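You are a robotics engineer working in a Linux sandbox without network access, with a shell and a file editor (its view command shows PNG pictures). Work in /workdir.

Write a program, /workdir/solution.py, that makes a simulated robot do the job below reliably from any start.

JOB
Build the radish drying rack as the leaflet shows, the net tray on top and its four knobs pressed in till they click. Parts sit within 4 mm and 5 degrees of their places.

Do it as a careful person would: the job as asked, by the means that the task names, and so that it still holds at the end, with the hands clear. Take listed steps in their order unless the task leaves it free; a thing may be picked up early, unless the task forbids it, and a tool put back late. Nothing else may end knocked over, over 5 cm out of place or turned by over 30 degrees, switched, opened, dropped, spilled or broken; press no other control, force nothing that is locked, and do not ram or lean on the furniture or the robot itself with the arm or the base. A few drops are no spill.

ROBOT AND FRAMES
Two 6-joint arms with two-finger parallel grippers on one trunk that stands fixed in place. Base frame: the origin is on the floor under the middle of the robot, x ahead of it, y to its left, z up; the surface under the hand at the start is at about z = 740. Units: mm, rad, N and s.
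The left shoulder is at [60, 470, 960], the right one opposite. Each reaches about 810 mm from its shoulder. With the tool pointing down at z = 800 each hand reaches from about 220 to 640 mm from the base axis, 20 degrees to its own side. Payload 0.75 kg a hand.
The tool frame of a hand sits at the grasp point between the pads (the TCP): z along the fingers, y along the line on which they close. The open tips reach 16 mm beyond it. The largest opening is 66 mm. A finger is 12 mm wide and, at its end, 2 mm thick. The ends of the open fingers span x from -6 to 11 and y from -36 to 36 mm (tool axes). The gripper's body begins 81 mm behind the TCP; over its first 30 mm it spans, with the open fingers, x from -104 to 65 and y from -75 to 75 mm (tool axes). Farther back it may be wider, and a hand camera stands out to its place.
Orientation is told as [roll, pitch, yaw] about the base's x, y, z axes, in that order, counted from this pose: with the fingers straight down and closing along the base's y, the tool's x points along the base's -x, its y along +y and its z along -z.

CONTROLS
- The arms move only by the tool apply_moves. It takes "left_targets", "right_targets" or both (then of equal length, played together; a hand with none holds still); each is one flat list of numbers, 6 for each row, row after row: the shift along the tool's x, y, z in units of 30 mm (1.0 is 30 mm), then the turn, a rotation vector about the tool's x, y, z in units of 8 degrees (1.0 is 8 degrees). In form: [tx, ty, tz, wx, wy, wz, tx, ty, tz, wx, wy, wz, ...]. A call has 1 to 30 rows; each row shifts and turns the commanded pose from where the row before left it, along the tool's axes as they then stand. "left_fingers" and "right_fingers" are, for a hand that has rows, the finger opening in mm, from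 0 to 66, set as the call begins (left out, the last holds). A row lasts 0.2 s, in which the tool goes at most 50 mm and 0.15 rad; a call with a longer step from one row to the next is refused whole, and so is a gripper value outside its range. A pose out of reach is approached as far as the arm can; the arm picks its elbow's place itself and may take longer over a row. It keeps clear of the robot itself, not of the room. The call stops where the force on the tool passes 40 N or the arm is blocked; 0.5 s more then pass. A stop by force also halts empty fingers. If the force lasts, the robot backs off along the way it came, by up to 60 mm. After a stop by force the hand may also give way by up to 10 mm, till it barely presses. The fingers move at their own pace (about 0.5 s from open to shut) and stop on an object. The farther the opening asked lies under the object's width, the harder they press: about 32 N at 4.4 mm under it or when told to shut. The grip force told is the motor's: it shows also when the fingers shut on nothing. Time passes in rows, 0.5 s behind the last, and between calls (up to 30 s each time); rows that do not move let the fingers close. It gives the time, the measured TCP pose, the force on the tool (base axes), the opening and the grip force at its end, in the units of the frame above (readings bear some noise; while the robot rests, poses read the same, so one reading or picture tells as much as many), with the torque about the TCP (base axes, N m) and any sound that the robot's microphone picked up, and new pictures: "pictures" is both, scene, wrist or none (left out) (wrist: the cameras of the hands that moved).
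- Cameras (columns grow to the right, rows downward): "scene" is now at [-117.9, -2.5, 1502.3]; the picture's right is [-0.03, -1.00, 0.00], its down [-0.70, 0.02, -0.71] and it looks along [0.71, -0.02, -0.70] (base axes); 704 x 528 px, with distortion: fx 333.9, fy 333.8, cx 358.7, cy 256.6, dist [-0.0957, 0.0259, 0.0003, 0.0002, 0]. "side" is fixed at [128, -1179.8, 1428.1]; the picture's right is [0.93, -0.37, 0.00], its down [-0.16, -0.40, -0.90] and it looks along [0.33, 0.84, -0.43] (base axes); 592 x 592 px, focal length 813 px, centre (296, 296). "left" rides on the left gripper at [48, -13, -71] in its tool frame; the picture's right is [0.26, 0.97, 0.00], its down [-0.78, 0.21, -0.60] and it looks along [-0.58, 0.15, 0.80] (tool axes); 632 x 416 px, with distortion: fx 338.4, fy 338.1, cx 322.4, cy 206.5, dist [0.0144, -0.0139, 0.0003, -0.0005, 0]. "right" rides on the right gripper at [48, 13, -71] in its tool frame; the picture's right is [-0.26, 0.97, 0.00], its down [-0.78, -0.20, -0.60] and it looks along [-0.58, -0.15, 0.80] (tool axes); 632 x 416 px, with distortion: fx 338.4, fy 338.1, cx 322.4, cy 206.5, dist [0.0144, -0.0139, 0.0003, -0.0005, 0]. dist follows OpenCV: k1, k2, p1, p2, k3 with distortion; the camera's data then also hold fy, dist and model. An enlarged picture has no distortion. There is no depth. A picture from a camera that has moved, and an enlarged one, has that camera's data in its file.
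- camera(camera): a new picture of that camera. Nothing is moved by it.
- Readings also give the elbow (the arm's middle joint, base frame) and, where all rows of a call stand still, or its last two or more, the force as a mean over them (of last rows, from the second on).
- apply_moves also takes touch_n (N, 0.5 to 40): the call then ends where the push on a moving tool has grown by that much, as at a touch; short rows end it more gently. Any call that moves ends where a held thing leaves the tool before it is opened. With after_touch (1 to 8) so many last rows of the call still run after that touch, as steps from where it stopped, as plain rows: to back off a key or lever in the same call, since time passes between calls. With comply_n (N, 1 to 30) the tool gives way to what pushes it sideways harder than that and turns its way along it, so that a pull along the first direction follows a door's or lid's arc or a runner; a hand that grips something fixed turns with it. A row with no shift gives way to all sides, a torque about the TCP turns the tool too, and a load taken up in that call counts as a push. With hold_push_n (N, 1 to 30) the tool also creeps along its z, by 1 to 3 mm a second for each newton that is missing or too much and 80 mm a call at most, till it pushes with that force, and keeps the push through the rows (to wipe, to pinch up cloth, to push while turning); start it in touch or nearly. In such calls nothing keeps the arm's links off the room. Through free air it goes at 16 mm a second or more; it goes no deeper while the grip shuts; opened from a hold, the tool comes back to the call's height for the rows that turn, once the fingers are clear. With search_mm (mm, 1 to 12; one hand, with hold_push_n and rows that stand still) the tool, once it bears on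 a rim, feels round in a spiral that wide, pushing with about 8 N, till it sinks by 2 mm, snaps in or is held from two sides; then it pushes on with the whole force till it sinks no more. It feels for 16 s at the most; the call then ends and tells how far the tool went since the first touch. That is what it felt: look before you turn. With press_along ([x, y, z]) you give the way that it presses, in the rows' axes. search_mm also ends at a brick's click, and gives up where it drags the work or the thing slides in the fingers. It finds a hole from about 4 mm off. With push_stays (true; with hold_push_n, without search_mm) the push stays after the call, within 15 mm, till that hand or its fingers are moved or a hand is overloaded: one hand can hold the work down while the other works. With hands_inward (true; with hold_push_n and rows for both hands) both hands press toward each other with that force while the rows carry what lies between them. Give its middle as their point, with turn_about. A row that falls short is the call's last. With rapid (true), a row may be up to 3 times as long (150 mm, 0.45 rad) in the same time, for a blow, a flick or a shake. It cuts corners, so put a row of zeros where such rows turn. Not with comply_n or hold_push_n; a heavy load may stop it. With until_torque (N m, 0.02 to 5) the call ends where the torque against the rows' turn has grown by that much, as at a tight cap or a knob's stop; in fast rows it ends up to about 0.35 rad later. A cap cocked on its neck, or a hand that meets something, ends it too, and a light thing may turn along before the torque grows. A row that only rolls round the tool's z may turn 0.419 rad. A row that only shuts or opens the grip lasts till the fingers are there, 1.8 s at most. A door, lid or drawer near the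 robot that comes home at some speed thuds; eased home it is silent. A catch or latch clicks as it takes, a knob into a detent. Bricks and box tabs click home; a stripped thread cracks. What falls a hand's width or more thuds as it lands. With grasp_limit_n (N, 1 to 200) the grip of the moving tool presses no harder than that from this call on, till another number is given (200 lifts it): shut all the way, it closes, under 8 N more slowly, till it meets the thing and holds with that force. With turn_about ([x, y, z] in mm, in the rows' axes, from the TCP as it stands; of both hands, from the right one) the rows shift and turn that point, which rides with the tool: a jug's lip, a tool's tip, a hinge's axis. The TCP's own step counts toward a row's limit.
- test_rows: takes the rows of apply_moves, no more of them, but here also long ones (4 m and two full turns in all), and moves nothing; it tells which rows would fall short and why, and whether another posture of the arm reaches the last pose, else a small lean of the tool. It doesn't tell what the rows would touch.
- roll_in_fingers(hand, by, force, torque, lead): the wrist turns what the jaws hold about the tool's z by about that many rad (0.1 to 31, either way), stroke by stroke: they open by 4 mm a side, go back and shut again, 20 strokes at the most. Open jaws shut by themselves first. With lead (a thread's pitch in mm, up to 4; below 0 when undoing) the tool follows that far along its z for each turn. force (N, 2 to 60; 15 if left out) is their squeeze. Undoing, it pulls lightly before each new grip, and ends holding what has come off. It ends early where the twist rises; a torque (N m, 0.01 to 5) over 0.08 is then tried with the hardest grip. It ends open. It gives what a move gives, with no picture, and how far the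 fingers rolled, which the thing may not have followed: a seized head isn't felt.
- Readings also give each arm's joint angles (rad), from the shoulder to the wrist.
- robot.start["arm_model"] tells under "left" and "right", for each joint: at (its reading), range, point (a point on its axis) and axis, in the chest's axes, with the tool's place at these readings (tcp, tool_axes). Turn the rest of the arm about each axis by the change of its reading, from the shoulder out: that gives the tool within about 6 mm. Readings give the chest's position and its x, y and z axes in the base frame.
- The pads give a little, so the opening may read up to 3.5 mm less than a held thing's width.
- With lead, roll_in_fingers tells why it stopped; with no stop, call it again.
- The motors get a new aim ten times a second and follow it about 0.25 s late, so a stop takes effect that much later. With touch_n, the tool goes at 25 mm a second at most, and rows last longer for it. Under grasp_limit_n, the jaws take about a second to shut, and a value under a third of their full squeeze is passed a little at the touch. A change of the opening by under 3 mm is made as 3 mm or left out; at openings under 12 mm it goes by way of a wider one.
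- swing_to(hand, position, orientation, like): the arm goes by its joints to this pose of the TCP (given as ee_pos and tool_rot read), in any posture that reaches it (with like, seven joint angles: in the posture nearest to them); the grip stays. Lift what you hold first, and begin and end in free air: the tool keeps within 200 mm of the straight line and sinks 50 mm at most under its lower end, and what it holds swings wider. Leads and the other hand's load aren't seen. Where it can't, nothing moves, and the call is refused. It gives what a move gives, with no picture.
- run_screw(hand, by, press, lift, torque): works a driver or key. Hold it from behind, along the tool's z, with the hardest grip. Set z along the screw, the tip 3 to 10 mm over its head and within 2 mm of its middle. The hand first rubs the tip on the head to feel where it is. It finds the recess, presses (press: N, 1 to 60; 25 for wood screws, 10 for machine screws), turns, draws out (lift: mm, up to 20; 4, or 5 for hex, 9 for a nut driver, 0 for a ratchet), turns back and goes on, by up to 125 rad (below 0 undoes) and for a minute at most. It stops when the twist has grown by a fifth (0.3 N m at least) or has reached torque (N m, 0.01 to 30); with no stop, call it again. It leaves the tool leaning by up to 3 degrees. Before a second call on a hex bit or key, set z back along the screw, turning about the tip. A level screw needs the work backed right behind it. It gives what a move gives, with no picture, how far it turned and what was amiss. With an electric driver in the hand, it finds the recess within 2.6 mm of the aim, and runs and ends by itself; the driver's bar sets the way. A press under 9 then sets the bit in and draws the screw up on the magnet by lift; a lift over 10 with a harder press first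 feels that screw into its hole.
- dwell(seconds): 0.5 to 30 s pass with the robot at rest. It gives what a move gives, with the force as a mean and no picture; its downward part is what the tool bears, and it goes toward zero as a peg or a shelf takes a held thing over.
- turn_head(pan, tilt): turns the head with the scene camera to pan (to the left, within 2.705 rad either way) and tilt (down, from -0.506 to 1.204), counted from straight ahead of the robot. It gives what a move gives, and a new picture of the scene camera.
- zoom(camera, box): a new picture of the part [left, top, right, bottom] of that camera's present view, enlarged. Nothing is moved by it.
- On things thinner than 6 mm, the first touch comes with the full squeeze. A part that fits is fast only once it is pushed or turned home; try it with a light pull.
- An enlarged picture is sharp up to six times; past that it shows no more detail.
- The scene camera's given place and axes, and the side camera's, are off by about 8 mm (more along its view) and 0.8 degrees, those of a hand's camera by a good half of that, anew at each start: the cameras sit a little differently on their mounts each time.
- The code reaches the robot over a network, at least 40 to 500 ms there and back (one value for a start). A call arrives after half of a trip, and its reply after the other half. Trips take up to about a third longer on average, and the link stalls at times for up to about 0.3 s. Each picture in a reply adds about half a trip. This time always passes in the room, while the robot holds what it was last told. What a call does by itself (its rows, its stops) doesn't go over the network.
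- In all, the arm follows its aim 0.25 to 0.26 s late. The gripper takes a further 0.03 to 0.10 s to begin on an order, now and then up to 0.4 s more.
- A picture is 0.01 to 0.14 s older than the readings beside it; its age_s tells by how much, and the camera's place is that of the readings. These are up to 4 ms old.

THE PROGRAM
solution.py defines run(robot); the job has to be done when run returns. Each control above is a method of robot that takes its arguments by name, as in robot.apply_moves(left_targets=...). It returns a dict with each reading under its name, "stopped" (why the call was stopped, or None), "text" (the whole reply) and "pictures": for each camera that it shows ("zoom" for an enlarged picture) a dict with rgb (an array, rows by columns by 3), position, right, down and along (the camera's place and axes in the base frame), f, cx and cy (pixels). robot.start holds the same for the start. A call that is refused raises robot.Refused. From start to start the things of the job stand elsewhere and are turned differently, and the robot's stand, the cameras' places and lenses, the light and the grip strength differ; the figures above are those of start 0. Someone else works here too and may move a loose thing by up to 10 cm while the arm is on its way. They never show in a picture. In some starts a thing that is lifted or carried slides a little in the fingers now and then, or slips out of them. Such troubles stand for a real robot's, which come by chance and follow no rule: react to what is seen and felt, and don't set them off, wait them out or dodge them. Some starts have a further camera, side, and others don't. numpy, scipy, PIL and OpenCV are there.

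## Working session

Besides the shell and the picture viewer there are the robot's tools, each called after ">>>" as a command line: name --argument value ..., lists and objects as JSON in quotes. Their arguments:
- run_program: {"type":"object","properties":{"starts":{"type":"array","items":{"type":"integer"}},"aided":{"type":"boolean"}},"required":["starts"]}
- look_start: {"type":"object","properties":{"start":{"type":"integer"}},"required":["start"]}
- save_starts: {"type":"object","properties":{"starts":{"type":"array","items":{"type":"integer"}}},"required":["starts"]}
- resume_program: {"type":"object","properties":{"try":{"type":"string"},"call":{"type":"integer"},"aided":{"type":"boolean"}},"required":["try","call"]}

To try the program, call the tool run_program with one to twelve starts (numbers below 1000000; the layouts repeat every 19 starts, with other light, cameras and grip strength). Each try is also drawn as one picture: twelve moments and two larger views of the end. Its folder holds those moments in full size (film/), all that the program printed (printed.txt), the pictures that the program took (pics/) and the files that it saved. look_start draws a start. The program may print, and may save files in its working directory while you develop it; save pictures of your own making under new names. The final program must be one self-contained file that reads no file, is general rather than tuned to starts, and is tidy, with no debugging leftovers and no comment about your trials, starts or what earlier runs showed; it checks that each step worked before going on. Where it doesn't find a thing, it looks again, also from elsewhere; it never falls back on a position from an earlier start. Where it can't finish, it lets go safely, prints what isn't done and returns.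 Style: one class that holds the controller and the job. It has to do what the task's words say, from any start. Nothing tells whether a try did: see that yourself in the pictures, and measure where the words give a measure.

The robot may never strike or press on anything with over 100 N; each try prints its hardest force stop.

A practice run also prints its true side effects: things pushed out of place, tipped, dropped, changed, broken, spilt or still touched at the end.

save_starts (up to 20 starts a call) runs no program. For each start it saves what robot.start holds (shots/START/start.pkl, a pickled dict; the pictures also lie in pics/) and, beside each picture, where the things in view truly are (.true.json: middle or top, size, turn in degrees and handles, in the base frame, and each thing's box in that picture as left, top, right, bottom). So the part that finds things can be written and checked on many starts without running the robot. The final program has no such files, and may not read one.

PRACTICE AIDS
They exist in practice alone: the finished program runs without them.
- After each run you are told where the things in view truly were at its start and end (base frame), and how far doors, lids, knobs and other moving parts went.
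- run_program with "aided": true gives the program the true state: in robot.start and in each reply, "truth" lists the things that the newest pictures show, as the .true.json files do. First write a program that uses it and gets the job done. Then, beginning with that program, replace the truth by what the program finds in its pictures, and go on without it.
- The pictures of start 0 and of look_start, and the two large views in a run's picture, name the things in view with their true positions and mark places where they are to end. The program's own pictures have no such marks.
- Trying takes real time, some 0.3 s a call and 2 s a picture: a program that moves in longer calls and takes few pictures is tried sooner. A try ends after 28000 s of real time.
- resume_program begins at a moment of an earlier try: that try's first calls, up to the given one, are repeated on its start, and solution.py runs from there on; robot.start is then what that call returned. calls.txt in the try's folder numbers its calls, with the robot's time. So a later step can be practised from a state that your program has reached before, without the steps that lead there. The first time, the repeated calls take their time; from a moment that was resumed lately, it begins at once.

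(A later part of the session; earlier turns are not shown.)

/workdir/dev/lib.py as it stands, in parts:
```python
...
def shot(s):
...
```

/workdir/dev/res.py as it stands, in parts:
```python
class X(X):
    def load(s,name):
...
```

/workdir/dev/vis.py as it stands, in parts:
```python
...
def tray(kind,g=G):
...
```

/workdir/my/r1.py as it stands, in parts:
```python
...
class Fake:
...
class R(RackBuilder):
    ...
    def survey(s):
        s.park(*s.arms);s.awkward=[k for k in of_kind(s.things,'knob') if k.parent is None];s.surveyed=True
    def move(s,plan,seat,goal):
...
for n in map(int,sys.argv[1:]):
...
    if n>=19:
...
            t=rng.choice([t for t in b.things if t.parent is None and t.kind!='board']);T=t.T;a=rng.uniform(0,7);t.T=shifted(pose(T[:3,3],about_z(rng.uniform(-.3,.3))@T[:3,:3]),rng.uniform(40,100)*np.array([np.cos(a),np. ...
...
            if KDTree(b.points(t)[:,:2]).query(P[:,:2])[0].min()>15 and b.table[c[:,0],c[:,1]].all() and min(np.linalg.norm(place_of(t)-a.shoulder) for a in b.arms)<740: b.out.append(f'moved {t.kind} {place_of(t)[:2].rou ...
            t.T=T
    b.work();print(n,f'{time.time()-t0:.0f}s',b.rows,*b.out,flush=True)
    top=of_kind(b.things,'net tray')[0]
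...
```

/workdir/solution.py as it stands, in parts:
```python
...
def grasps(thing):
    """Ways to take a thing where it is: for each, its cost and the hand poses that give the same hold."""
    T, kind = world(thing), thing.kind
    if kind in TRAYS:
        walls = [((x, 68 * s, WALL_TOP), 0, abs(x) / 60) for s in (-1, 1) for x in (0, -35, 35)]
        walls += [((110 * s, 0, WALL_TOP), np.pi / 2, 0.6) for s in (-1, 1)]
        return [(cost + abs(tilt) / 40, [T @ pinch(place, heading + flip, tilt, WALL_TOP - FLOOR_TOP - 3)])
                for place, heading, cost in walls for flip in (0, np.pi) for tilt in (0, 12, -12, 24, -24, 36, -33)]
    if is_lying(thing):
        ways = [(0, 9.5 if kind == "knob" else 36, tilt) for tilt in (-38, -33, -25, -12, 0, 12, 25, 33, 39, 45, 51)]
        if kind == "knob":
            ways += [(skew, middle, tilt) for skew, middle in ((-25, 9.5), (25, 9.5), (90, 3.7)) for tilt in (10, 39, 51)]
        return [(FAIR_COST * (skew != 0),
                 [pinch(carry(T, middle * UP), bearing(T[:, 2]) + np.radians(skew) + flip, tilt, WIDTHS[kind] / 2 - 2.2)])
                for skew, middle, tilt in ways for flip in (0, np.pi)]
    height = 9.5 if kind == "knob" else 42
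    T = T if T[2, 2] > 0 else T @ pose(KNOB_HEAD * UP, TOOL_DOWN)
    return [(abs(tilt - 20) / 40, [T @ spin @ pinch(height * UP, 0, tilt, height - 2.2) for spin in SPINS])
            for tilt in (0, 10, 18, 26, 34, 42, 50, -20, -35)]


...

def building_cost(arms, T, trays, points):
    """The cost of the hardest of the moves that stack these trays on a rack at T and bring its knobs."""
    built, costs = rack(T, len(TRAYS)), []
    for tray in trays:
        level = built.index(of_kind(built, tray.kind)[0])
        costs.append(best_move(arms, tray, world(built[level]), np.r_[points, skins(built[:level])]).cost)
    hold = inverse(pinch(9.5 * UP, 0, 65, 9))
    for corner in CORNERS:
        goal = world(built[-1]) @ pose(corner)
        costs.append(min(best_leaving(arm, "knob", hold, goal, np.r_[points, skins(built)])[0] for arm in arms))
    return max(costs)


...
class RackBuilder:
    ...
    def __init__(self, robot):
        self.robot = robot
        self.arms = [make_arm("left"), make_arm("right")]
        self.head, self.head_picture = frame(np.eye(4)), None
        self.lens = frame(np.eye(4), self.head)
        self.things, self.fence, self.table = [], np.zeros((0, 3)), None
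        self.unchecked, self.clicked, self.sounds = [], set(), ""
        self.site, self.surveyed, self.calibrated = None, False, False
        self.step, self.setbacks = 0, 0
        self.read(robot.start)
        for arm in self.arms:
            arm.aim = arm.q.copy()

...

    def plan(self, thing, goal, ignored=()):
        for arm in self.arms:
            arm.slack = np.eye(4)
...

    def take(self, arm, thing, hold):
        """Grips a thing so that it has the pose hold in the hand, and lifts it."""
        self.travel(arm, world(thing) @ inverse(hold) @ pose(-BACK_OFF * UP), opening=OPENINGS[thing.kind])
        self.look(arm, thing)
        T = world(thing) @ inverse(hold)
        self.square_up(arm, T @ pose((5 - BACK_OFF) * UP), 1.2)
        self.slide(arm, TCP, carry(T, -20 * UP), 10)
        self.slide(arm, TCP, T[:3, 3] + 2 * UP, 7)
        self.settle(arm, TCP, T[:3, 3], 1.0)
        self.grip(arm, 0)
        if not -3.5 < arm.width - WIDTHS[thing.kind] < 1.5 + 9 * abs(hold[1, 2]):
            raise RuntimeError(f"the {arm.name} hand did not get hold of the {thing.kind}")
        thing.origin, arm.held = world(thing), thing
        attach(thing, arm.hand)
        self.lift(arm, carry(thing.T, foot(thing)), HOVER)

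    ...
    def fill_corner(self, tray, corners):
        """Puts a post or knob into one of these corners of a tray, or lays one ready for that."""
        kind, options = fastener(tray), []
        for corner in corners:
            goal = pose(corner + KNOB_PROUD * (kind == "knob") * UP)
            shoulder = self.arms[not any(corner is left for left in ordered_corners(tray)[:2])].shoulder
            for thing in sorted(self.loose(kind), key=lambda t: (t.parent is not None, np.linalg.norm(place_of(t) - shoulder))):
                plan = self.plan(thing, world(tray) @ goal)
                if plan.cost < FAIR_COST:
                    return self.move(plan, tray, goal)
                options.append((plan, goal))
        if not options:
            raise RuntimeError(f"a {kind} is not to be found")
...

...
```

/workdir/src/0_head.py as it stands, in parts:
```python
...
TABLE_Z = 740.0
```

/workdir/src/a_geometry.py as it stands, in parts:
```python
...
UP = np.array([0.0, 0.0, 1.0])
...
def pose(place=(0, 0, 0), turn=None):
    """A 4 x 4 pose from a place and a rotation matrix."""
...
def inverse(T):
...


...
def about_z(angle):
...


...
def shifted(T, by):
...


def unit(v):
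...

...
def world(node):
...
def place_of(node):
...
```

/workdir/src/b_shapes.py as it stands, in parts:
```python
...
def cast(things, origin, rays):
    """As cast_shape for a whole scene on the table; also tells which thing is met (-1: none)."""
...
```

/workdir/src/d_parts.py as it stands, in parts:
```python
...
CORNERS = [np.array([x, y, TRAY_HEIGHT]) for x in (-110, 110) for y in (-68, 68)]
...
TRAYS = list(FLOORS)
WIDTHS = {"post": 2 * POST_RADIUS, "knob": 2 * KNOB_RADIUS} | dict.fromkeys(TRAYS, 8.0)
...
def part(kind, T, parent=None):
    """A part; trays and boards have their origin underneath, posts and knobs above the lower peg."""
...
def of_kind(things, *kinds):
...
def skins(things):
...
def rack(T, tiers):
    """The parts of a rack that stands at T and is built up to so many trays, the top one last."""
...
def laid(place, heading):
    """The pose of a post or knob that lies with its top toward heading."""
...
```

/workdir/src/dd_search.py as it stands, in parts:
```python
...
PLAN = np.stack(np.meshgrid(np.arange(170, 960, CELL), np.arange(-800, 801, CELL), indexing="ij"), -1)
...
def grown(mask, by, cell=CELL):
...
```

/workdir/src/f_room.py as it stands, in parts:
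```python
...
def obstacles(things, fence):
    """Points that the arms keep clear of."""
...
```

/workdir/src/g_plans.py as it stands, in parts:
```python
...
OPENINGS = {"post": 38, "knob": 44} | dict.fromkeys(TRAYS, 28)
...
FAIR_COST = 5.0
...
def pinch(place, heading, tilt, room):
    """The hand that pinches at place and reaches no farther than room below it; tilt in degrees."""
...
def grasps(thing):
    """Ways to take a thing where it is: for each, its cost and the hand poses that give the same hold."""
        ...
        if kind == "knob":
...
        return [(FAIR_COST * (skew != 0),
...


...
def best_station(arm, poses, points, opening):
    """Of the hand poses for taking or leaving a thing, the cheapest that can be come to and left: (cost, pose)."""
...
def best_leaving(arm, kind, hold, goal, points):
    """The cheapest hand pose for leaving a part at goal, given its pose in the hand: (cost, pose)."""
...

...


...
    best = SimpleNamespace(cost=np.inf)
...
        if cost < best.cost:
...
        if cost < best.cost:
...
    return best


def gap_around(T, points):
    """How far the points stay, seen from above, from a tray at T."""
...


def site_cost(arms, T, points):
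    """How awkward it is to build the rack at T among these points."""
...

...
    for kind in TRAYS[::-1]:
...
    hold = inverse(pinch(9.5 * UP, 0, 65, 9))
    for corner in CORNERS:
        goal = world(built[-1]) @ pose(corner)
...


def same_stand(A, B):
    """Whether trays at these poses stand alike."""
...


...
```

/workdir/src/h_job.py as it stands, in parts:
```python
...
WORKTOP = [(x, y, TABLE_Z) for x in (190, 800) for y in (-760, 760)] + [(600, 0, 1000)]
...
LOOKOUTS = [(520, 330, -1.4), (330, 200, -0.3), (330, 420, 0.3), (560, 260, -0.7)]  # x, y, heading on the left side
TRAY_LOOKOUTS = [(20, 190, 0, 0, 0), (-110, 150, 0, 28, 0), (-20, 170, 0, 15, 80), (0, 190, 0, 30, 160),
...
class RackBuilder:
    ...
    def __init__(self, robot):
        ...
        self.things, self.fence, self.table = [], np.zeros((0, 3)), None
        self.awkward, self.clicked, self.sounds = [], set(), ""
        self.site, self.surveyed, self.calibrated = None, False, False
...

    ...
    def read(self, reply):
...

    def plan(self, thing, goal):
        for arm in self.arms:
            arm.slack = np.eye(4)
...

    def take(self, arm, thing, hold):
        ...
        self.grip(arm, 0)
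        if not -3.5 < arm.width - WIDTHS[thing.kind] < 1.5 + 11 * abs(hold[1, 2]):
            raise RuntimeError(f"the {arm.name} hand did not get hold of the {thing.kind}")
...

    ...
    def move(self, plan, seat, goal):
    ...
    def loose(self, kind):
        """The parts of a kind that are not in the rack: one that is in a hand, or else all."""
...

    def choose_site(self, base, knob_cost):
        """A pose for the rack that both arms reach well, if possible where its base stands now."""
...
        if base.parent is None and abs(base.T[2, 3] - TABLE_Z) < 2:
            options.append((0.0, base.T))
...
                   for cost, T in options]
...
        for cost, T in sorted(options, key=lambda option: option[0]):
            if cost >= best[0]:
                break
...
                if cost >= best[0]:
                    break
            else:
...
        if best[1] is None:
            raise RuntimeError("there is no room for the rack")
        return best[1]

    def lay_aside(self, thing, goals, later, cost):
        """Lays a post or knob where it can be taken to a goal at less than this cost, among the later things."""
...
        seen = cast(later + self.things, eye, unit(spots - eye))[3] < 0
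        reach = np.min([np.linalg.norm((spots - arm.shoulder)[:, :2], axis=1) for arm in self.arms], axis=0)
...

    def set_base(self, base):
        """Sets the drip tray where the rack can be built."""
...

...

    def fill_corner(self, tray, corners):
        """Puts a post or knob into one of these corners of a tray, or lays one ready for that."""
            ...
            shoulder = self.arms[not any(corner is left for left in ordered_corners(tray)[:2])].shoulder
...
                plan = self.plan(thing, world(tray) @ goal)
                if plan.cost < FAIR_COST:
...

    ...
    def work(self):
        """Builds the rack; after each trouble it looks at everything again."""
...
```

```bash
cd /workdir && python - <<'EOF'
p='src/g_plans.py';s=open(p).read()
s=s.replace('''            ways += [(skew, middle, tilt) for skew, middle in ((-25, 9.5), (25, 9.5), (90, 3.7)) for tilt in (10, 39, 51)]''',
'''            ways += [(skew, 9.5 if abs(skew) < 60 else 3.7, tilt)
                     for skew in (-75, -45, -30, -15, 15, 30, 45, 75, 90) for tilt in (0, 25, 39, 45, 51)]''')
old=s[s.index('def best_move('):s.index('def gap_around')]
s=s.replace(old,'''def takings(arms, thing, points):
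    """The ways to take a thing that are open among these points, each with cost, arm and hold; the cheapest first."""
    holders = [arm for arm in arms if arm.held is thing]
    ways = [SimpleNamespace(cost=0.0, thing=thing, arm=arm, hold=thing.T) for arm in holders]
    for (cost, poses), arm in itertools.product([] if holders else grasps(thing), arms):
        more, T = best_station(arm, poses, points, OPENINGS[thing.kind])
        if T is not None:
            ways.append(SimpleNamespace(cost=cost + more, thing=thing, arm=arm, hold=inverse(T) @ world(thing)))
    return sorted(ways, key=lambda way: way.cost)


def best_move(ways, goal, points, whim=0.0):
    """Of the ways to take a thing, the cheapest for leaving it at goal; with some whim, not always the same one."""
    best = SimpleNamespace(cost=np.inf)
    for way in ways:
        cost = way.cost + whim * np.random.random()
        if cost < best.cost:
            cost += best_leaving(way.arm, way.thing.kind, way.hold, goal, points)[0]
        if cost < best.cost:
            best = SimpleNamespace(**vars(way) | {"cost": cost})
    return best


''')
old=s[s.index('def building_cost('):s.index('def same_stand')]
s=s.replace(old,'''def building_costs(arms, T, ways, points):
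    """The costs of bringing each tray, given the ways to take it, and each knob to a rack at T."""
    built = rack(T, len(TRAYS))
    for kind in TRAYS[::-1]:
        level = built.index(of_kind(built, kind)[0])
        if kind in ways:
            yield best_move(ways[kind], world(built[level]), np.r_[points, skins(built[:level])]).cost
    hold = inverse(pinch(9.5 * UP, 0, 65, 9))
    for corner in CORNERS:
        goal = world(built[-1]) @ pose(corner)
        yield min(best_leaving(arm, "knob", hold, goal, np.r_[points, skins(built)])[0] for arm in arms)


''')
open(p,'w').write(s)
p='src/h_job.py';s=open(p).read()
s=s.replace('''    def plan(self, thing, goal, ignored=()):''','''    def plan(self, thing, goal):''')
s=s.replace('''        return best_move(self.arms, thing, goal, self.points(thing, *ignored), min(1.0, 0.4 * self.setbacks))''','''        points = self.points(thing)
        return best_move(takings(self.arms, thing, points), goal, points, min(1.0, 0.4 * self.setbacks))''')
old=s[s.index('    def choose_site('):s.index('    def set_base(')]
s=s.replace(old,'''    def choose_site(self, base, knob_cost):
        """A pose for the rack that both arms reach well, if possible where its base stands now."""
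        knobs, trays = self.loose("knob"), of_kind(self.things, *TRAYS)
        around = np.r_[self.fence, skins(of_kind(self.things, "board", *TRAYS[1:]))]
        around = around[np.unique(np.round(around[:, :2] / 6), axis=0, return_index=True)[1]]
        options = [(1.5, T) for T in SITES]
        if base.parent is None and abs(base.T[2, 3] - TABLE_Z) < 2:
            options.append((0.0, base.T))
        places = [place_of(knob)[None] for knob in knobs]
        options = [(cost + site_cost(self.arms, T, around) + sum(knob_cost for p in places if gap_around(T, p) < 28), T)
                   for cost, T in options]
        ways = {tray.kind: takings(self.arms, tray, self.points(tray, *knobs)) for tray in trays}
        points, best = self.points(*knobs, *trays), (np.inf, None)
        for cost, T in sorted(options, key=lambda option: option[0]):
            if cost >= best[0]:
                break
            for more in building_costs(self.arms, T, {k: ways[k] for k in TRAYS[T is base.T:]}, points):
                cost += max(0, more - 3)
                if cost >= best[0]:
                    break
            else:
                best = (cost, T)
        if best[1] is None:
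            raise RuntimeError("there is no room for the rack")
        return best[1]

    def lay_aside(self, thing, goals, later, cost):
        """Lays a post or knob where it can be taken to a goal at less than this cost, among the later things."""
        now, then = self.points(thing), obstacles([other for other in later if other is not thing], self.fence)
        ways, eye = takings(self.arms, thing, now), place_of(self.lens)
        spots = PLAN[::5, ::5][~grown(~self.table, 50)[::5, ::5]]
        room = KDTree(np.r_[now, then][:, :2]).query(spots)[0]
        spots = np.c_[spots, np.full(len(spots), TABLE_Z + WIDTHS[thing.kind] / 2)]
        seen = cast(later + self.things, eye, unit(spots - eye))[3] < 0
        reach = np.min([np.linalg.norm((spots - arm.shoulder)[:, :2], axis=1) for arm in self.arms], axis=0)
        order = np.abs(reach - 400) / 100 + 100 / (room + 1) + np.linalg.norm(spots - place_of(thing), axis=1) / 400
        spots = [spots[k] for k in np.argsort(order) if room[k] > 45 and seen[k] and reach[k] < 620]
        while spots and ways:
            for T in [laid(spots[0], heading) for heading in np.radians((180, 90, -90, 0))]:
                plan = best_move(ways, T, now)
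                onward = takings(self.arms, part(thing.kind, T), then) if plan.cost < np.inf else []
                if any(best_move(onward, goal, then).cost < cost for goal in goals):
                    self.move(plan, None, T)
                    return True
            spots = [spot for spot in spots if np.linalg.norm(spot - spots[0]) > 90]
        return False

    def free_a_knob(self):
        """Lays aside one knob that the rack would stand on, hide or put out of reach; tells whether it did."""
        built, eye = rack(self.site, len(TRAYS)), place_of(self.lens)
        later = built + of_kind(self.things, "board", "knob")
        goals = [world(built[-1]) @ pose(corner) for corner in CORNERS]
        for knob in list(self.awkward):
            points = obstacles([thing for thing in later if thing is not knob], self.fence)
            hidden = cast(built, eye, unit(place_of(knob) - eye)[None])[3][0] >= 0
            ways = [] if hidden else takings(self.arms, knob, points)
            if any(best_move(ways, goal, points).cost < FAIR_COST + 1 for goal in goals):
                self.awkward.remove(knob)
            elif self.lay_aside(knob, goals, later, FAIR_COST):
                self.awkward.remove(knob)
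                return True
        return False

''')
s=s.replace('self.unchecked','self.awkward')
s=s.replace('''            for thing in sorted(self.loose(kind), key=lambda t: (t.parent is not None, np.linalg.norm(place_of(t) - shoulder))):
''','''            for thing in sorted(self.loose(kind), key=lambda t: self.delay(t, shoulder)):
''')
s=s.replace('''    def fill_corner(''','''    def delay(self, thing, shoulder):
        """Orders posts or knobs: stray ones first, then those that bar the way to a knob, then the nearest."""
        barring = any(np.linalg.norm(place_of(knob) - place_of(thing)) < 130 for knob in self.awkward)
        return np.linalg.norm(place_of(thing) - shoulder) + 1000 * (thing.parent is not None) - 150 * barring

    def fill_corner(''')
s=s.replace('''LOOKOUTS = [(520''','''SITES = [pose((x, y, TABLE_Z), about_z(turn)) for x in range(440, 561, 20) for y in range(-260, 261, 15)
         for turn in np.radians(np.arange(0, 180, 15))]
LOOKOUTS = [(520''',1)
s=s.replace("1.5 + 9 * abs(hold[1, 2])","1.5 + 11 * abs(hold[1, 2])")
open(p,'w').write(s)
p='my/r1.py';s=open(p).read()
old=s[s.index("    r,things=shot(n)"):s.index("    b.work()")]
s=s.replace(old,'''    d=glob.glob(f'/workdir/runs/02[23]_start{19+n%19}')[0];b=R(Fake(pickle.load(open(d+'/log.pkl','rb'))[0][2]))
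    st=pickle.load(open(d+'/state.pkl','rb'));st.pop('unchecked');b.__dict__.update(st);b.out=[];b.rows=0;t0=time.time()
    if n>=19:
        rng=np.random.default_rng(n)
        for _ in range(300):
            t=rng.choice([t for t in b.things if t.parent is None and t.kind!='board']);T=t.T;a=rng.uniform(0,7);t.T=shifted(pose(T[:3,3],about_z(rng.uniform(-.3,.3))@T[:3,:3]),rng.uniform(40,100)*np.array([np.cos(a),np.sin(a),0]))
            P=skins([t]);c=((P[:,:2]-PLAN[0,0])/4).astype(int).clip(0,np.array(b.table.shape)-1)
            if KDTree(b.points(t)[:,:2]).query(P[:,:2])[0].min()>15 and b.table[c[:,0],c[:,1]].all() and min(np.linalg.norm(place_of(t)-a.shoulder) for a in b.arms)<740: b.out.append(f'moved {t.kind} {place_of(t)[:2].round()}');break
            t.T=T
''').replace('s.unchecked','s.awkward')
open(p,'w').write(s)
EOF
(timeout 570 python my/r1.py 0 1 2 3 4 5 6 7 8 9 > my/r1a.txt 2>&1 & timeout 570 python my/r1.py 10 11 12 13 14 15 16 17 18 > my/r1b.txt 2>&1; wait); cat my/r1a.txt my/r1b.txt | grep -v "is built" | grep -v "take \|leave " | cut -c1-260
```

```text
0 18s 1982 cal7 cal7 d@500,85:L1.6 k@290,120:L2.6 p:L0.9 p:L0.9 p:R1.8 p:R0.9 s:L0.8 p:L0.8 p:L0.9 p:R1.6 p:R1.9 n:R2.8 k:L2.2 k:L2.6 k:R2.5 k:L2.5
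Not done: knobs (a knob cannot be reached from above).
1 13s 1344 cal7 cal6 d@560,-65:R2.3 k@370,-160:R1.1 p:L2.9 p:L1.0 p:R1.3 p:R0.9 s:L3.4 p:L2.7 p:L1.4 p:R1.2 p:R1.3 n:R1.8 k:L3.2 !!a knob cannot be reached from above !!a knob cannot be reached from above !!a knob cannot be reached from above !!a knob cannot b
  left over [366.   -62.92 751.65] 78.24687727606629
 inf inf inf inf inf inf inf inf inf inf inf inf inf 1.8 inf inf inf inf inf inf inf inf inf 0.7 inf 1.  inf 1.2 inf 2.5 inf inf inf 0.6 inf inf inf inf inf inf inf inf
 inf 0.6 inf inf inf inf inf inf inf inf inf 0.8 inf 0.9 inf 1.4 inf inf inf inf inf 0.9 inf 1.  inf 1.8 inf inf]
 4.6 4.1 inf inf inf inf inf inf inf inf 2.7 2.3 inf 2.  inf 2.  inf 2.1 inf 2.1 2.6 2.4 inf 2.  inf 1.9 inf 1.8 inf 1.7 4.5 3.5 inf 4.1 inf inf inf inf inf 3.8 inf inf
 inf inf inf inf inf inf inf inf inf inf inf inf inf inf inf inf inf inf inf inf inf inf inf inf inf inf inf inf]
 inf inf inf inf inf inf inf inf inf inf inf inf inf inf inf inf inf inf inf inf inf inf inf inf inf inf inf inf inf inf inf inf inf inf inf inf inf inf inf inf inf inf
 inf inf inf inf inf inf inf inf inf inf inf inf inf inf inf inf inf inf inf inf inf inf inf inf inf inf inf inf]
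 inf inf inf inf inf inf inf inf inf inf inf inf inf inf inf inf inf inf inf inf inf inf inf inf inf inf inf inf inf inf inf inf inf inf inf inf inf inf inf inf inf inf
 inf inf inf inf inf inf inf inf inf inf inf inf inf inf inf inf inf inf inf inf inf inf inf inf inf inf inf inf]
 0.6 inf 0.8 inf inf inf inf inf inf inf 0.4 inf 0.8 inf inf inf inf inf inf inf 0.5 0.6 0.7 inf 2.5 inf inf inf inf inf 0.5 0.6 0.7 1.5 2.9 inf inf inf inf inf 0.5 0.6
 1.4 0.9 inf inf inf inf inf inf 0.5 2.2 inf 0.7 inf 0.9 inf 1.3 inf inf 0.6 2.8 inf 0.7 inf 0.9 inf 1.6 inf inf]
 inf inf inf inf inf inf inf inf inf inf inf inf inf 4.4 inf 2.5 inf 2.2 inf 2.2 2.7 2.5 inf 2.2 inf 2.3 inf 2.1 inf 2.2 4.5 4.2 inf inf inf inf inf inf inf inf inf inf
 inf inf inf inf inf inf inf inf inf inf inf inf inf inf inf inf inf inf inf inf inf inf inf inf inf inf inf inf]
 4.5 4.1 inf inf inf inf inf inf inf 3.4 2.6 2.5 inf 2.1 inf 2.2 inf 2.3 inf 1.7 inf inf inf inf inf 2.4 inf 2.1 inf 2.  inf inf inf inf inf inf inf inf inf inf inf inf
 inf inf inf inf inf inf inf inf inf inf inf inf inf inf inf inf inf inf inf inf inf inf inf inf inf inf inf inf]
 4.7 3.9 inf 4.5 inf 3.5 inf 3.3 inf 3.4 2.6 2.3 inf 2.  inf 2.  inf 1.8 inf 1.7 2.6 2.2 inf 2.  inf 2.  inf 2.  inf 2.  4.7 4.  inf inf inf inf inf inf inf inf inf inf
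 inf inf inf inf inf inf inf inf inf inf inf inf inf inf inf inf inf inf inf inf inf inf inf inf inf inf inf inf]
  left over [ 370.   -160.    751.65] 180.0
 inf inf inf inf inf inf inf inf inf inf inf inf inf inf inf inf inf inf inf inf inf inf inf inf inf inf inf inf inf inf inf inf inf inf inf inf inf inf inf inf inf inf
 inf inf inf inf inf inf inf inf inf inf inf inf inf inf inf inf inf inf inf inf inf inf inf inf inf inf inf inf]
 4.6 4.1 inf inf inf inf inf inf inf inf 2.7 2.3 inf 2.  inf 2.  inf 2.1 inf 2.1 2.6 2.4 inf 2.  inf 1.9 inf 1.8 inf 1.7 4.5 3.5 inf 4.1 inf inf inf inf inf 3.8 inf inf
 inf inf inf inf inf inf inf inf inf inf inf inf inf inf inf inf inf inf inf inf inf inf inf inf inf inf inf inf]
 inf inf inf inf inf inf inf inf inf inf inf inf inf inf inf inf inf inf inf inf inf inf inf inf inf inf inf inf inf inf inf inf inf inf inf inf inf inf inf inf inf inf
 inf inf inf inf inf inf inf inf inf inf inf inf inf inf inf inf inf inf inf inf inf inf inf inf inf inf inf inf]
 inf inf inf inf inf inf inf inf inf inf inf inf inf inf inf inf inf inf inf inf inf inf inf inf inf inf inf inf inf inf inf inf inf inf inf inf inf inf inf inf inf inf
 inf inf inf inf inf inf inf inf inf inf inf inf inf inf inf inf inf inf inf inf inf inf inf inf inf inf inf inf]
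 0.5 1.3 inf 0.7 inf 0.8 inf 1.4 inf inf 0.5 2.8 inf 0.7 inf 1.1 inf 2.3 inf inf 0.6 1.9 inf 1.  inf 1.4 inf 2.7 inf inf 0.9 0.8 inf inf inf 1.8 inf 2.9 inf inf inf 0.4
 inf inf inf inf inf inf inf inf 0.6 0.4 0.9 1.  inf 2.1 inf inf inf inf 0.5 0.4 0.7 0.8 4.1 1.7 inf inf inf inf]
 inf inf inf inf inf inf inf inf inf inf inf inf inf 4.4 inf 2.5 inf 2.2 inf 2.2 2.7 2.5 inf 2.2 inf 2.3 inf 2.1 inf 2.2 4.5 4.2 inf inf inf inf inf inf inf inf inf inf
 inf inf inf inf inf inf inf inf inf inf inf inf inf inf inf inf inf inf inf inf inf inf inf inf inf inf inf inf]
 4.5 4.1 inf inf inf inf inf inf inf 3.4 2.6 2.5 inf 2.1 inf 2.2 inf 2.3 inf 1.7 inf inf inf inf inf 2.4 inf 2.1 inf 2.  inf inf inf inf inf inf inf inf inf inf inf inf
 inf inf inf inf inf inf inf inf inf inf inf inf inf inf inf inf inf inf inf inf inf inf inf inf inf inf inf inf]
 4.7 3.9 inf 4.5 inf 3.5 inf 3.3 inf 3.4 2.6 2.3 inf 2.  inf 2.  inf 1.8 inf 1.7 2.6 2.2 inf 2.  inf 2.  inf 2.  inf 2.  4.7 4.  inf inf inf inf inf inf inf inf inf inf
 inf inf inf inf inf inf inf inf inf inf inf inf inf inf inf inf inf inf inf inf inf inf inf inf inf inf inf inf]
  left over [ 459.37 -306.59  751.65] -55.6460020944286
 inf inf inf inf inf inf inf inf inf inf inf inf inf inf inf inf inf inf inf inf inf inf inf inf inf inf inf inf inf inf inf inf inf inf inf inf inf inf inf inf inf inf
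 inf inf inf inf inf inf inf inf inf inf inf inf inf inf inf inf inf inf inf inf inf inf inf inf inf inf inf inf]
 4.6 4.1 inf inf inf inf inf inf inf inf 2.7 2.3 inf 2.  inf 2.  inf 2.1 inf 2.1 2.6 2.4 inf 2.  inf 1.9 inf 1.8 inf 1.7 4.5 3.5 inf 4.1 inf inf inf inf inf 3.8 inf inf
 inf inf inf inf inf inf inf inf inf inf inf inf inf inf inf inf inf inf inf inf inf inf inf inf inf inf inf inf]
 inf inf inf inf inf inf inf inf inf inf inf inf inf inf inf inf inf inf inf inf inf inf inf inf inf inf inf inf inf inf inf inf inf inf inf inf inf inf inf inf inf inf
 inf inf inf inf inf inf inf inf inf inf inf inf inf inf inf inf inf inf inf inf inf inf inf inf inf inf inf inf]
 inf inf inf inf inf inf inf inf inf inf inf inf inf inf inf inf inf inf inf inf inf inf inf inf inf inf inf inf inf inf inf inf inf inf inf inf inf inf inf inf inf inf
 inf inf inf inf inf inf inf inf inf inf inf inf inf inf inf inf inf inf inf inf inf inf inf inf inf inf inf inf]
 0.7 1.  inf 0.7 inf 0.8 inf 1.  inf 2.2 1.5 1.2 3.4 1.  inf 1.1 inf 1.2 inf 2.1 inf inf inf inf inf 3.4 inf 3.2 inf 3.2 inf inf inf inf inf inf inf inf inf inf inf inf
 inf inf inf inf inf inf inf inf inf inf inf inf inf inf inf inf inf inf inf inf inf inf inf inf inf inf inf inf]
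 inf inf inf inf inf inf inf inf inf inf inf inf inf 4.4 inf 2.5 inf 2.2 inf 2.2 2.7 2.5 inf 2.2 inf 2.3 inf 2.1 inf 2.2 4.5 4.2 inf inf inf inf inf inf inf inf inf inf
 inf inf inf inf inf inf inf inf inf inf inf inf inf inf inf inf inf inf inf inf inf inf inf inf inf inf inf inf]
 4.5 4.1 inf inf inf inf inf inf inf 3.4 2.6 2.5 inf 2.1 inf 2.2 inf 2.3 inf 1.7 inf inf inf inf inf 2.4 inf 2.1 inf 2.  inf inf inf inf inf inf inf inf inf inf inf inf
 inf inf inf inf inf inf inf inf inf inf inf inf inf inf inf inf inf inf inf inf inf inf inf inf inf inf inf inf]
 4.7 3.9 inf 4.5 inf 3.5 inf 3.3 inf 3.4 2.6 2.3 inf 2.  inf 2.  inf 1.8 inf 1.7 2.6 2.2 inf 2.  inf 2.  inf 2.  inf 2.  4.7 4.  inf inf inf inf inf inf inf inf inf inf
 inf inf inf inf inf inf inf inf inf inf inf inf inf inf inf inf inf inf inf inf inf inf inf inf inf inf inf inf]
2 21s 2085 cal7 cal7 d@460,-35:R1.1 k@310,120:L0.9 k@410,-640:R1.1 p:L1.0 p:L1.0 p:R0.9 p:R0.8 s:L1.6 p:L1.2 p:L1.8 p:R1.4 p:R1.0 n:R1.3 k:L2.2 k:L2.1 k:R2.1 k:L6.8
Not done: knobs (a knob cannot be reached from above).
3 13s 1445 cal7 cal7 d@520,55:L1.5 k@390,-240:R3.3 p:L2.3 p:L1.0 p:R2.2 p:R1.0 s:L1.4 p:L2.6 p:L0.8 p:R2.1 p:R1.1 n:R2.8 k:L2.9 !!a knob cannot be reached from above !!a knob cannot be reached from above !!a knob cannot be reached from above !!a knob cannot be
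  left over [367.47 -84.03 751.65] 98.41288920780562
 inf inf inf inf inf inf inf inf inf inf inf inf inf inf inf inf inf inf inf inf inf inf inf inf inf inf inf inf inf inf inf inf inf inf inf inf inf inf inf inf inf inf
 inf 3.2 inf 3.3 inf 2.7 inf 3.7 inf inf inf inf inf inf inf inf inf inf inf inf inf inf inf inf inf inf inf inf]
 4.5 3.9 inf inf inf inf inf inf inf inf 2.6 2.3 inf 1.9 inf 1.9 inf 2.  inf 1.8 2.6 2.3 inf 2.  inf 2.1 inf 2.  inf 2.  inf 3.9 inf inf inf inf inf inf inf inf inf inf
 inf inf inf inf inf inf inf inf inf inf inf inf inf inf inf inf inf inf inf inf inf inf inf inf inf inf inf inf]
 inf inf inf inf inf inf inf inf inf inf inf inf inf inf inf inf inf inf inf inf inf inf inf inf inf inf inf inf inf inf inf inf inf inf inf inf inf inf inf inf inf inf
 inf inf inf inf inf inf inf inf inf inf inf inf inf inf inf inf inf inf inf inf inf inf inf inf inf inf inf inf]
 4.4 4.2 inf inf inf inf inf inf inf 3.4 2.6 2.8 inf 2.1 inf 2.1 inf 2.1 inf 1.6 inf inf inf 2.8 inf 2.3 inf 2.3 inf 2.  inf inf inf inf inf inf inf 4.2 inf 3.8 inf inf
 inf inf inf inf inf inf inf inf inf inf inf inf inf inf inf inf inf inf inf inf inf inf inf inf inf inf inf inf]
 inf 1.  1.4 inf inf inf 4.1 inf inf inf inf 0.8 0.8 inf 1.6 inf 2.1 inf 3.3 inf 0.6 0.6 1.1 inf 2.1 inf inf inf inf inf 1.1 1.  2.3 inf inf inf inf inf inf inf 3.  3.
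 2.9 3.2 inf 3.2 inf 2.4 inf 3.4 inf inf inf inf inf inf inf inf inf inf inf inf inf inf inf inf inf inf inf inf]
 inf inf inf inf inf inf inf inf inf inf inf inf inf inf inf 2.2 inf inf inf inf inf inf inf 2.3 inf inf inf inf inf inf inf 4.5 inf inf inf inf inf inf inf inf inf inf
 inf inf inf inf inf inf inf inf inf inf inf inf inf inf inf inf inf inf inf inf inf inf inf inf inf inf inf inf]
 4.6 4.3 inf inf inf inf inf inf inf inf 2.7 2.7 inf 2.2 inf 2.3 inf 2.3 inf 2.9 inf inf inf 4.2 inf 2.4 inf 2.9 inf 4.3 inf inf inf inf inf inf inf inf inf inf inf inf
 inf inf inf inf inf inf inf inf inf inf inf inf inf inf inf inf inf inf inf inf inf inf inf inf inf inf inf inf]
 4.7 4.3 inf inf inf inf inf inf inf inf 2.7 3.4 inf 2.1 inf 2.2 inf 2.  inf 2.  2.7 2.4 inf 2.  inf 2.1 inf 2.1 inf 2.  4.6 3.9 inf 4.4 inf 4.2 inf 4.  inf 3.9 inf inf
 inf inf inf inf inf inf inf inf inf inf inf inf inf inf inf inf inf inf inf inf inf inf inf inf inf inf inf inf]
  left over [693.69 207.06 751.65] 158.2838940282127
 inf inf inf inf inf 1.3 inf 1.4 inf 2.6 inf inf inf inf inf 1.  inf 1.4 inf inf inf inf inf inf inf 1.  inf 1.4 inf 2.9 inf inf inf inf inf inf inf inf inf inf inf inf
 inf inf inf inf inf inf inf inf inf inf inf inf inf inf inf inf inf inf inf inf inf inf inf inf inf inf inf inf]
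 4.5 3.9 inf inf inf inf inf inf inf inf 2.6 2.3 inf 1.9 inf 1.9 inf 2.  inf 1.8 2.6 2.3 inf 2.  inf 2.1 inf 2.  inf 2.  inf 3.9 inf inf inf inf inf inf inf inf inf inf
 inf inf inf inf inf inf inf inf inf inf inf inf inf inf inf inf inf inf inf inf inf inf inf inf inf inf inf inf]
 inf inf inf inf inf inf inf inf inf inf inf inf inf inf inf inf inf inf inf inf inf inf inf inf inf inf inf inf inf inf inf inf inf inf inf inf inf inf inf inf inf inf
 inf inf inf inf inf inf inf inf inf inf inf inf inf inf inf inf inf inf inf inf inf inf inf inf inf inf inf inf]
 4.4 4.2 inf inf inf inf inf inf inf 3.4 2.6 2.8 inf 2.1 inf 2.1 inf 2.1 inf 1.6 inf inf inf 2.8 inf 2.3 inf 2.3 inf 2.  inf inf inf inf inf inf inf 4.2 inf 3.8 inf inf
 inf inf inf inf inf inf inf inf inf inf inf inf inf inf inf inf inf inf inf inf inf inf inf inf inf inf inf inf]
 inf inf inf inf inf inf inf inf inf inf inf inf inf inf inf inf inf inf inf inf inf inf inf inf inf inf inf inf inf inf inf inf inf inf inf inf inf inf inf inf inf inf
 inf inf inf inf inf inf inf inf inf inf inf inf inf inf inf inf inf inf inf inf inf inf inf inf inf inf inf inf]
 inf inf inf inf inf inf inf inf inf inf inf inf inf inf inf 2.2 inf inf inf inf inf inf inf 2.3 inf inf inf inf inf inf inf 4.5 inf inf inf inf inf inf inf inf inf inf
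 inf inf inf inf inf inf inf inf inf inf inf inf inf inf inf inf inf inf inf inf inf inf inf inf inf inf inf inf]
 4.6 4.3 inf inf inf inf inf inf inf inf 2.7 2.7 inf 2.2 inf 2.3 inf 2.3 inf 2.9 inf inf inf 4.2 inf 2.4 inf 2.9 inf 4.3 inf inf inf inf inf inf inf inf inf inf inf inf
 inf inf inf inf inf inf inf inf inf inf inf inf inf inf inf inf inf inf inf inf inf inf inf inf inf inf inf inf]
 4.7 4.3 inf inf inf inf inf inf inf inf 2.7 3.4 inf 2.1 inf 2.2 inf 2.  inf 2.  2.7 2.4 inf 2.  inf 2.1 inf 2.1 inf 2.  4.6 3.9 inf 4.4 inf 4.2 inf 4.  inf 3.9 inf inf
 inf inf inf inf inf inf inf inf inf inf inf inf inf inf inf inf inf inf inf inf inf inf inf inf inf inf inf inf]
  left over [ 390.   -240.    751.65] 180.0
 inf inf inf inf inf inf inf inf inf inf inf inf inf inf inf inf inf inf inf inf inf inf inf inf inf inf inf inf inf inf inf inf inf inf inf inf inf inf inf inf inf inf
 inf inf inf inf inf inf inf inf inf inf inf inf inf inf inf inf inf inf inf inf inf inf inf inf inf inf inf inf]
 4.5 3.9 inf inf inf inf inf inf inf inf 2.6 2.3 inf 1.9 inf 1.9 inf 2.  inf 1.8 2.6 2.3 inf 2.  inf 2.1 inf 2.  inf 2.  inf 3.9 inf inf inf inf inf inf inf inf inf inf
 inf inf inf inf inf inf inf inf inf inf inf inf inf inf inf inf inf inf inf inf inf inf inf inf inf inf inf inf]
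 inf inf inf inf inf inf inf inf inf inf inf inf inf inf inf inf inf inf inf inf inf inf inf inf inf inf inf inf inf inf inf inf inf inf inf inf inf inf inf inf inf inf
 inf inf inf inf inf inf inf inf inf inf inf inf inf inf inf inf inf inf inf inf inf inf inf inf inf inf inf inf]
 4.4 4.2 inf inf inf inf inf inf inf 3.4 2.6 2.8 inf 2.1 inf 2.1 inf 2.1 inf 1.6 inf inf inf 2.8 inf 2.3 inf 2.3 inf 2.  inf inf inf inf inf inf inf 4.2 inf 3.8 inf inf
 inf inf inf inf inf inf inf inf inf inf inf inf inf inf inf inf inf inf inf inf inf inf inf inf inf inf inf inf]
 0.5 0.4 0.6 0.8 0.8 0.9 0.9 1.1 2.2 2.3 0.5 0.4 0.7 0.8 0.8 1.  1.  1.2 2.4 4.4 0.7 0.4 1.1 inf 1.3 1.7 1.8 inf inf inf inf 0.4 inf inf inf inf inf inf inf inf inf 0.4
 inf inf inf inf inf inf inf inf 0.6 0.4 0.7 0.9 1.7 1.2 4.3 1.4 inf 2.7 0.5 0.4 0.7 0.8 1.8 1.  inf 1.2 inf 2.4]
 inf inf inf inf inf inf inf inf inf inf inf inf inf inf inf 2.2 inf inf inf inf inf inf inf 2.3 inf inf inf inf inf inf inf 4.5 inf inf inf inf inf inf inf inf inf inf
 inf inf inf inf inf inf inf inf inf inf inf inf inf inf inf inf inf inf inf inf inf inf inf inf inf inf inf inf]
 4.6 4.3 inf inf inf inf inf inf inf inf 2.7 2.7 inf 2.2 inf 2.3 inf 2.3 inf 2.9 inf inf inf 4.2 inf 2.4 inf 2.9 inf 4.3 inf inf inf inf inf inf inf inf inf inf inf inf
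 inf inf inf inf inf inf inf inf inf inf inf inf inf inf inf inf inf inf inf inf inf inf inf inf inf inf inf inf]
 4.7 4.3 inf inf inf inf inf inf inf inf 2.7 3.4 inf 2.1 inf 2.2 inf 2.  inf 2.  2.7 2.4 inf 2.  inf 2.1 inf 2.1 inf 2.  4.6 3.9 inf 4.4 inf 4.2 inf 4.  inf 3.9 inf inf
 inf inf inf inf inf inf inf inf inf inf inf inf inf inf inf inf inf inf inf inf inf inf inf inf inf inf inf inf]
4 17s 1989 cal7 cal7 d@460,10:L1.9 k@370,200:L1.1 k@430,360:L8.4 p:L0.9 p:L0.9 p:R0.9 p:R0.9 s:L1.3 p:L0.9 p:L0.9 p:R1.1 p:R1.5 n:R1.8 k:L2.2 k:L2.4 k:R2.2 k:R4.1
5 17s 2029 cal7 cal7 d@500,10:R3.3 k@330,-280:R1.0 k@430,320:L1.6 p:L1.1 p:L0.9 p:R1.1 p:R0.8 s:L1.3 p:L1.0 p:L0.8 p:R1.1 p:R0.9 n:R1.8 k:L2.2 k:L4.3 k:R2.3 k:R2.5
Not done: lower posts, slatted tray, upper posts, net tray, knobs (a part cannot be brought to its place).
6 61s 570 cal7 cal7 p:L2.5 p:L0.9 p:R0.9
Not done: knobs (a part cannot be brought to its place).
7 15s 1717 cal7 cal7 d@480,25:L1.5 k@310,100:L1.1 p:L1.0 p:L0.9 p:R1.6 p:R0.9 s:L1.2 p:L0.9 p:L0.8 p:R1.3 p:R1.1 n:R1.9 k:L3.4 k:L3.2 k:R2.3
  left over [683.01 -95.52 751.65] 20.29791981438246
 inf inf inf inf inf inf inf inf inf inf inf inf inf inf inf inf inf inf inf inf inf inf inf inf inf inf inf inf inf inf inf inf inf inf inf inf inf inf inf inf inf inf
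 inf inf inf inf inf inf inf inf inf inf inf inf inf inf inf inf inf inf inf inf inf inf inf inf inf inf inf inf]
 4.4 4.2 inf inf inf inf inf inf inf inf 2.7 2.5 inf 2.2 inf 2.3 inf 2.1 inf 2.3 inf inf inf inf inf 2.4 inf 2.2 inf 2.1 inf inf inf inf inf inf inf inf inf inf inf inf
 inf inf inf inf inf inf inf inf inf inf inf inf inf inf inf inf inf inf inf inf inf inf inf inf inf inf inf inf]
 inf inf inf inf inf inf inf inf inf inf inf inf inf inf inf inf inf inf inf inf inf inf inf inf inf inf inf inf inf inf inf inf inf inf inf inf inf inf inf inf inf inf
 inf inf inf inf inf inf inf inf inf inf inf inf inf inf inf inf inf inf inf inf inf inf inf inf inf inf inf inf]
 4.6 4.  inf 5.  inf 3.7 inf 3.4 inf 3.4 2.6 2.3 inf 2.  inf 2.1 inf 2.1 inf 2.  2.5 2.2 inf 2.  inf 2.  inf 2.1 inf 1.9 4.5 3.9 inf inf inf inf inf inf inf inf inf inf
 inf inf inf inf inf inf inf inf inf inf inf inf inf inf inf inf inf inf inf inf inf inf inf inf inf inf inf inf]
8 16s 1775 cal7 cal7 d@460,70:L1.5 p:L0.9 p:L0.9 p:R1.2 p:R0.9 s:L1.0 p:L0.8 p:L0.8 p:R1.3 p:R1.6 n:R2.7 k:L2.3 k:L2.4 k:R2.2 k:R2.1
9 16s 2001 cal7 cal7 d@540,70:L1.8 k@310,100:L6.3 p:L1.4 p:L0.8 p:R1.6 p:R0.9 s:L1.2 p:L1.4 p:L0.8 p:R1.6 p:R0.9 n:R3.2 k:L2.1 k:L2.1 k:R2.5 k:L2.2
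10 20s 1999 cal7 cal7 d@480,-50:R1.0 k@310,160:L0.9 k@350,-180:R1.0 p:L1.0 p:L0.9 p:R1.2 p:R1.0 s:L1.9 p:L1.0 p:L1.2 p:R1.0 p:R0.8 n:R1.2 k:L2.1 k:L2.5 k:R2.5 k:R2.3
11 18s 1967 cal7 cal7 d@480,-125:R0.9 p:R1.7 p:L1.0 p:R1.0 p:R1.0 s:L3.2 p:L2.7 p:L1.3 p:R0.9 p:R0.8 n:R0.9 k:L2.4 k:R3.1 k:R2.7 k:R2.5
12 19s 2027 cal7 cal7 d@480,40:L1.4 k@310,120:L6.3 p:L1.0 p:L0.9 p:R1.0 p:R0.9 s:L0.9 p:L1.2 p:L0.8 p:R1.0 p:R1.1 n:R2.2 k:L2.3 k:L2.2 k:R2.2 k:L3.1
13 37s 2086 cal7 cal7 k@430,300:L0.8 k@330,760:L1.0 k@330,-180:R6.9 d@440,130:L0.9 p:L1.1 p:L1.0 p:L1.3 p:L1.1 s:L0.7 p:L0.9 p:L0.8 p:R3.1 p:R1.9 n:R3.2 k:L2.2 k:L2.1 k:R2.5 k:R2.2
14 16s 1955 cal7 cal7 d@500,70:L2.6 k@410,660:L6.7 p:L1.0 p:L1.0 p:R1.9 p:R0.9 s:L0.9 p:L0.9 p:L0.9 p:R1.8 p:R0.9 n:R2.9 k:L2.2 k:L2.0 k:R2.3 k:R2.5
15 18s 1985 cal7 cal7 d@520,-80:R1.5 k@310,-160:R1.3 p:L1.5 p:L1.0 p:R1.2 p:R0.9 s:L2.8 p:L2.0 p:L1.8 p:R1.8 p:R0.9 n:R1.3 k:L2.2 k:R2.4 k:R2.4 k:R2.5
16 18s 2073 cal7 cal7 d@460,115:L1.0 k@290,120:L1.7 k@350,220:L3.7 k@350,740:L1.7 p:L1.1 p:L1.0 p:R1.0 p:R1.0 s:L0.8 p:L1.2 p:L0.9 p:R1.1 p:R1.0 n:R2.8 k:L2.7 k:L3.9 k:L2.7 k:L2.2
17 18s 2025 cal7 cal7 d@460,-35:R1.7 k@310,-160:R0.8 k@390,240:L1.0 p:L1.0 p:L0.9 p:R0.9 p:R1.0 s:L1.6 p:L1.4 p:L1.2 p:R1.0 p:R1.1 n:R1.3 k:L2.2 k:L2.7 k:R2.2 k:R2.6
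Not done: knobs (a part cannot be brought to its place).
18 14s 1773 cal7 cal7 d@480,-20:R1.7 k@430,320:L1.2 k@330,-120:R4.0 p:L1.2 p:L1.0 p:R1.1 p:R0.9 s:L2.1 p:L1.0 p:L0.9 p:R1.1 p:R1.5 n:R1.4 k:L2.0 k:R2.7
  left over [596.13 126.7  751.65] 156.79376563812417
 inf inf inf inf inf inf inf inf inf inf inf inf inf inf inf inf inf inf inf inf inf inf inf inf inf inf inf inf inf inf inf inf inf inf inf inf inf inf inf inf inf inf
 inf inf inf inf inf inf inf inf inf inf inf inf inf inf inf inf inf inf inf inf inf inf inf inf inf inf inf inf]
 inf inf inf inf inf inf inf inf inf inf inf inf inf inf inf inf inf inf inf inf inf inf inf inf inf inf inf inf inf inf inf inf inf inf inf inf inf inf inf inf inf inf
 inf inf inf inf inf inf inf inf inf inf inf inf inf inf inf inf inf inf inf inf inf inf inf inf inf inf inf inf]
 4.8 4.2 inf inf inf inf inf inf inf inf inf inf inf 2.3 inf inf inf inf inf inf inf inf inf inf inf 2.5 inf inf inf inf inf inf inf inf inf inf inf inf inf inf inf inf
 inf inf inf inf inf inf inf inf inf inf inf inf inf inf inf inf inf inf inf inf inf inf inf inf inf inf inf inf]
 inf inf inf inf inf inf inf inf inf inf inf inf inf inf inf inf inf inf inf inf inf inf inf inf inf inf inf inf inf inf inf inf inf inf inf inf inf inf inf inf inf inf
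 inf inf inf inf inf inf inf inf inf inf inf inf inf inf inf inf inf inf inf inf inf inf inf inf inf inf inf inf]
 4.4 4.  inf inf inf inf inf inf inf 3.4 2.6 2.4 inf 2.1 inf 2.2 inf 2.1 inf 1.6 inf inf inf inf inf 2.4 inf 2.1 inf 1.9 inf inf inf inf inf inf inf inf inf inf inf inf
 inf inf inf inf inf inf inf inf inf inf inf inf inf inf inf inf inf inf inf inf inf inf inf inf inf inf inf inf]
 4.6 3.8 inf 4.3 inf 3.5 inf 3.2 inf 3.3 2.7 2.3 inf 2.  inf 2.  inf 1.8 inf 1.7 2.6 2.2 inf 2.  inf 2.  inf 2.  inf 2.  4.5 3.9 inf inf inf inf inf inf inf inf inf inf
 inf inf inf inf inf inf inf inf inf inf inf inf inf inf inf inf inf inf inf inf inf inf inf inf inf inf inf inf]
  left over [685.09 111.06 751.65] -78.74894280023575
 inf inf inf inf inf inf inf inf inf inf inf inf inf inf inf inf inf inf inf inf inf inf inf inf inf inf inf inf inf inf inf inf inf inf inf inf inf inf inf inf inf inf
 inf inf inf inf inf inf inf inf inf inf inf inf inf inf inf inf inf inf inf inf inf inf inf inf inf inf inf inf]
 inf inf inf inf inf inf inf inf inf inf inf inf inf inf inf inf inf inf inf inf inf inf inf inf inf inf inf inf inf inf inf inf inf inf inf inf inf inf inf inf inf inf
 inf inf inf inf inf inf inf inf inf inf inf inf inf inf inf inf inf inf inf inf inf inf inf inf inf inf inf inf]
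 4.8 4.2 inf inf inf inf inf inf inf inf inf inf inf 2.3 inf inf inf inf inf inf inf inf inf inf inf 2.5 inf inf inf inf inf inf inf inf inf inf inf inf inf inf inf inf
 inf inf inf inf inf inf inf inf inf inf inf inf inf inf inf inf inf inf inf inf inf inf inf inf inf inf inf inf]
 inf inf inf inf inf inf inf inf inf inf inf inf inf inf inf inf inf inf inf inf inf inf inf inf inf inf inf inf inf inf inf inf inf inf inf inf inf inf inf inf inf inf
 inf inf inf inf inf inf inf inf inf inf inf inf inf inf inf inf inf inf inf inf inf inf inf inf inf inf inf inf]
 4.4 4.  inf inf inf inf inf inf inf 3.4 2.6 2.4 inf 2.1 inf 2.2 inf 2.1 inf 1.6 inf inf inf inf inf 2.4 inf 2.1 inf 1.9 inf inf inf inf inf inf inf inf inf inf inf inf
 inf inf inf inf inf inf inf inf inf inf inf inf inf inf inf inf inf inf inf inf inf inf inf inf inf inf inf inf]
 4.6 3.8 inf 4.3 inf 3.5 inf 3.2 inf 3.3 2.7 2.3 inf 2.  inf 2.  inf 1.8 inf 1.7 2.6 2.2 inf 2.  inf 2.  inf 2.  inf 2.  4.5 3.9 inf inf inf inf inf inf inf inf inf inf
 inf inf inf inf inf inf inf inf inf inf inf inf inf inf inf inf inf inf inf inf inf inf inf inf inf inf inf inf]
```

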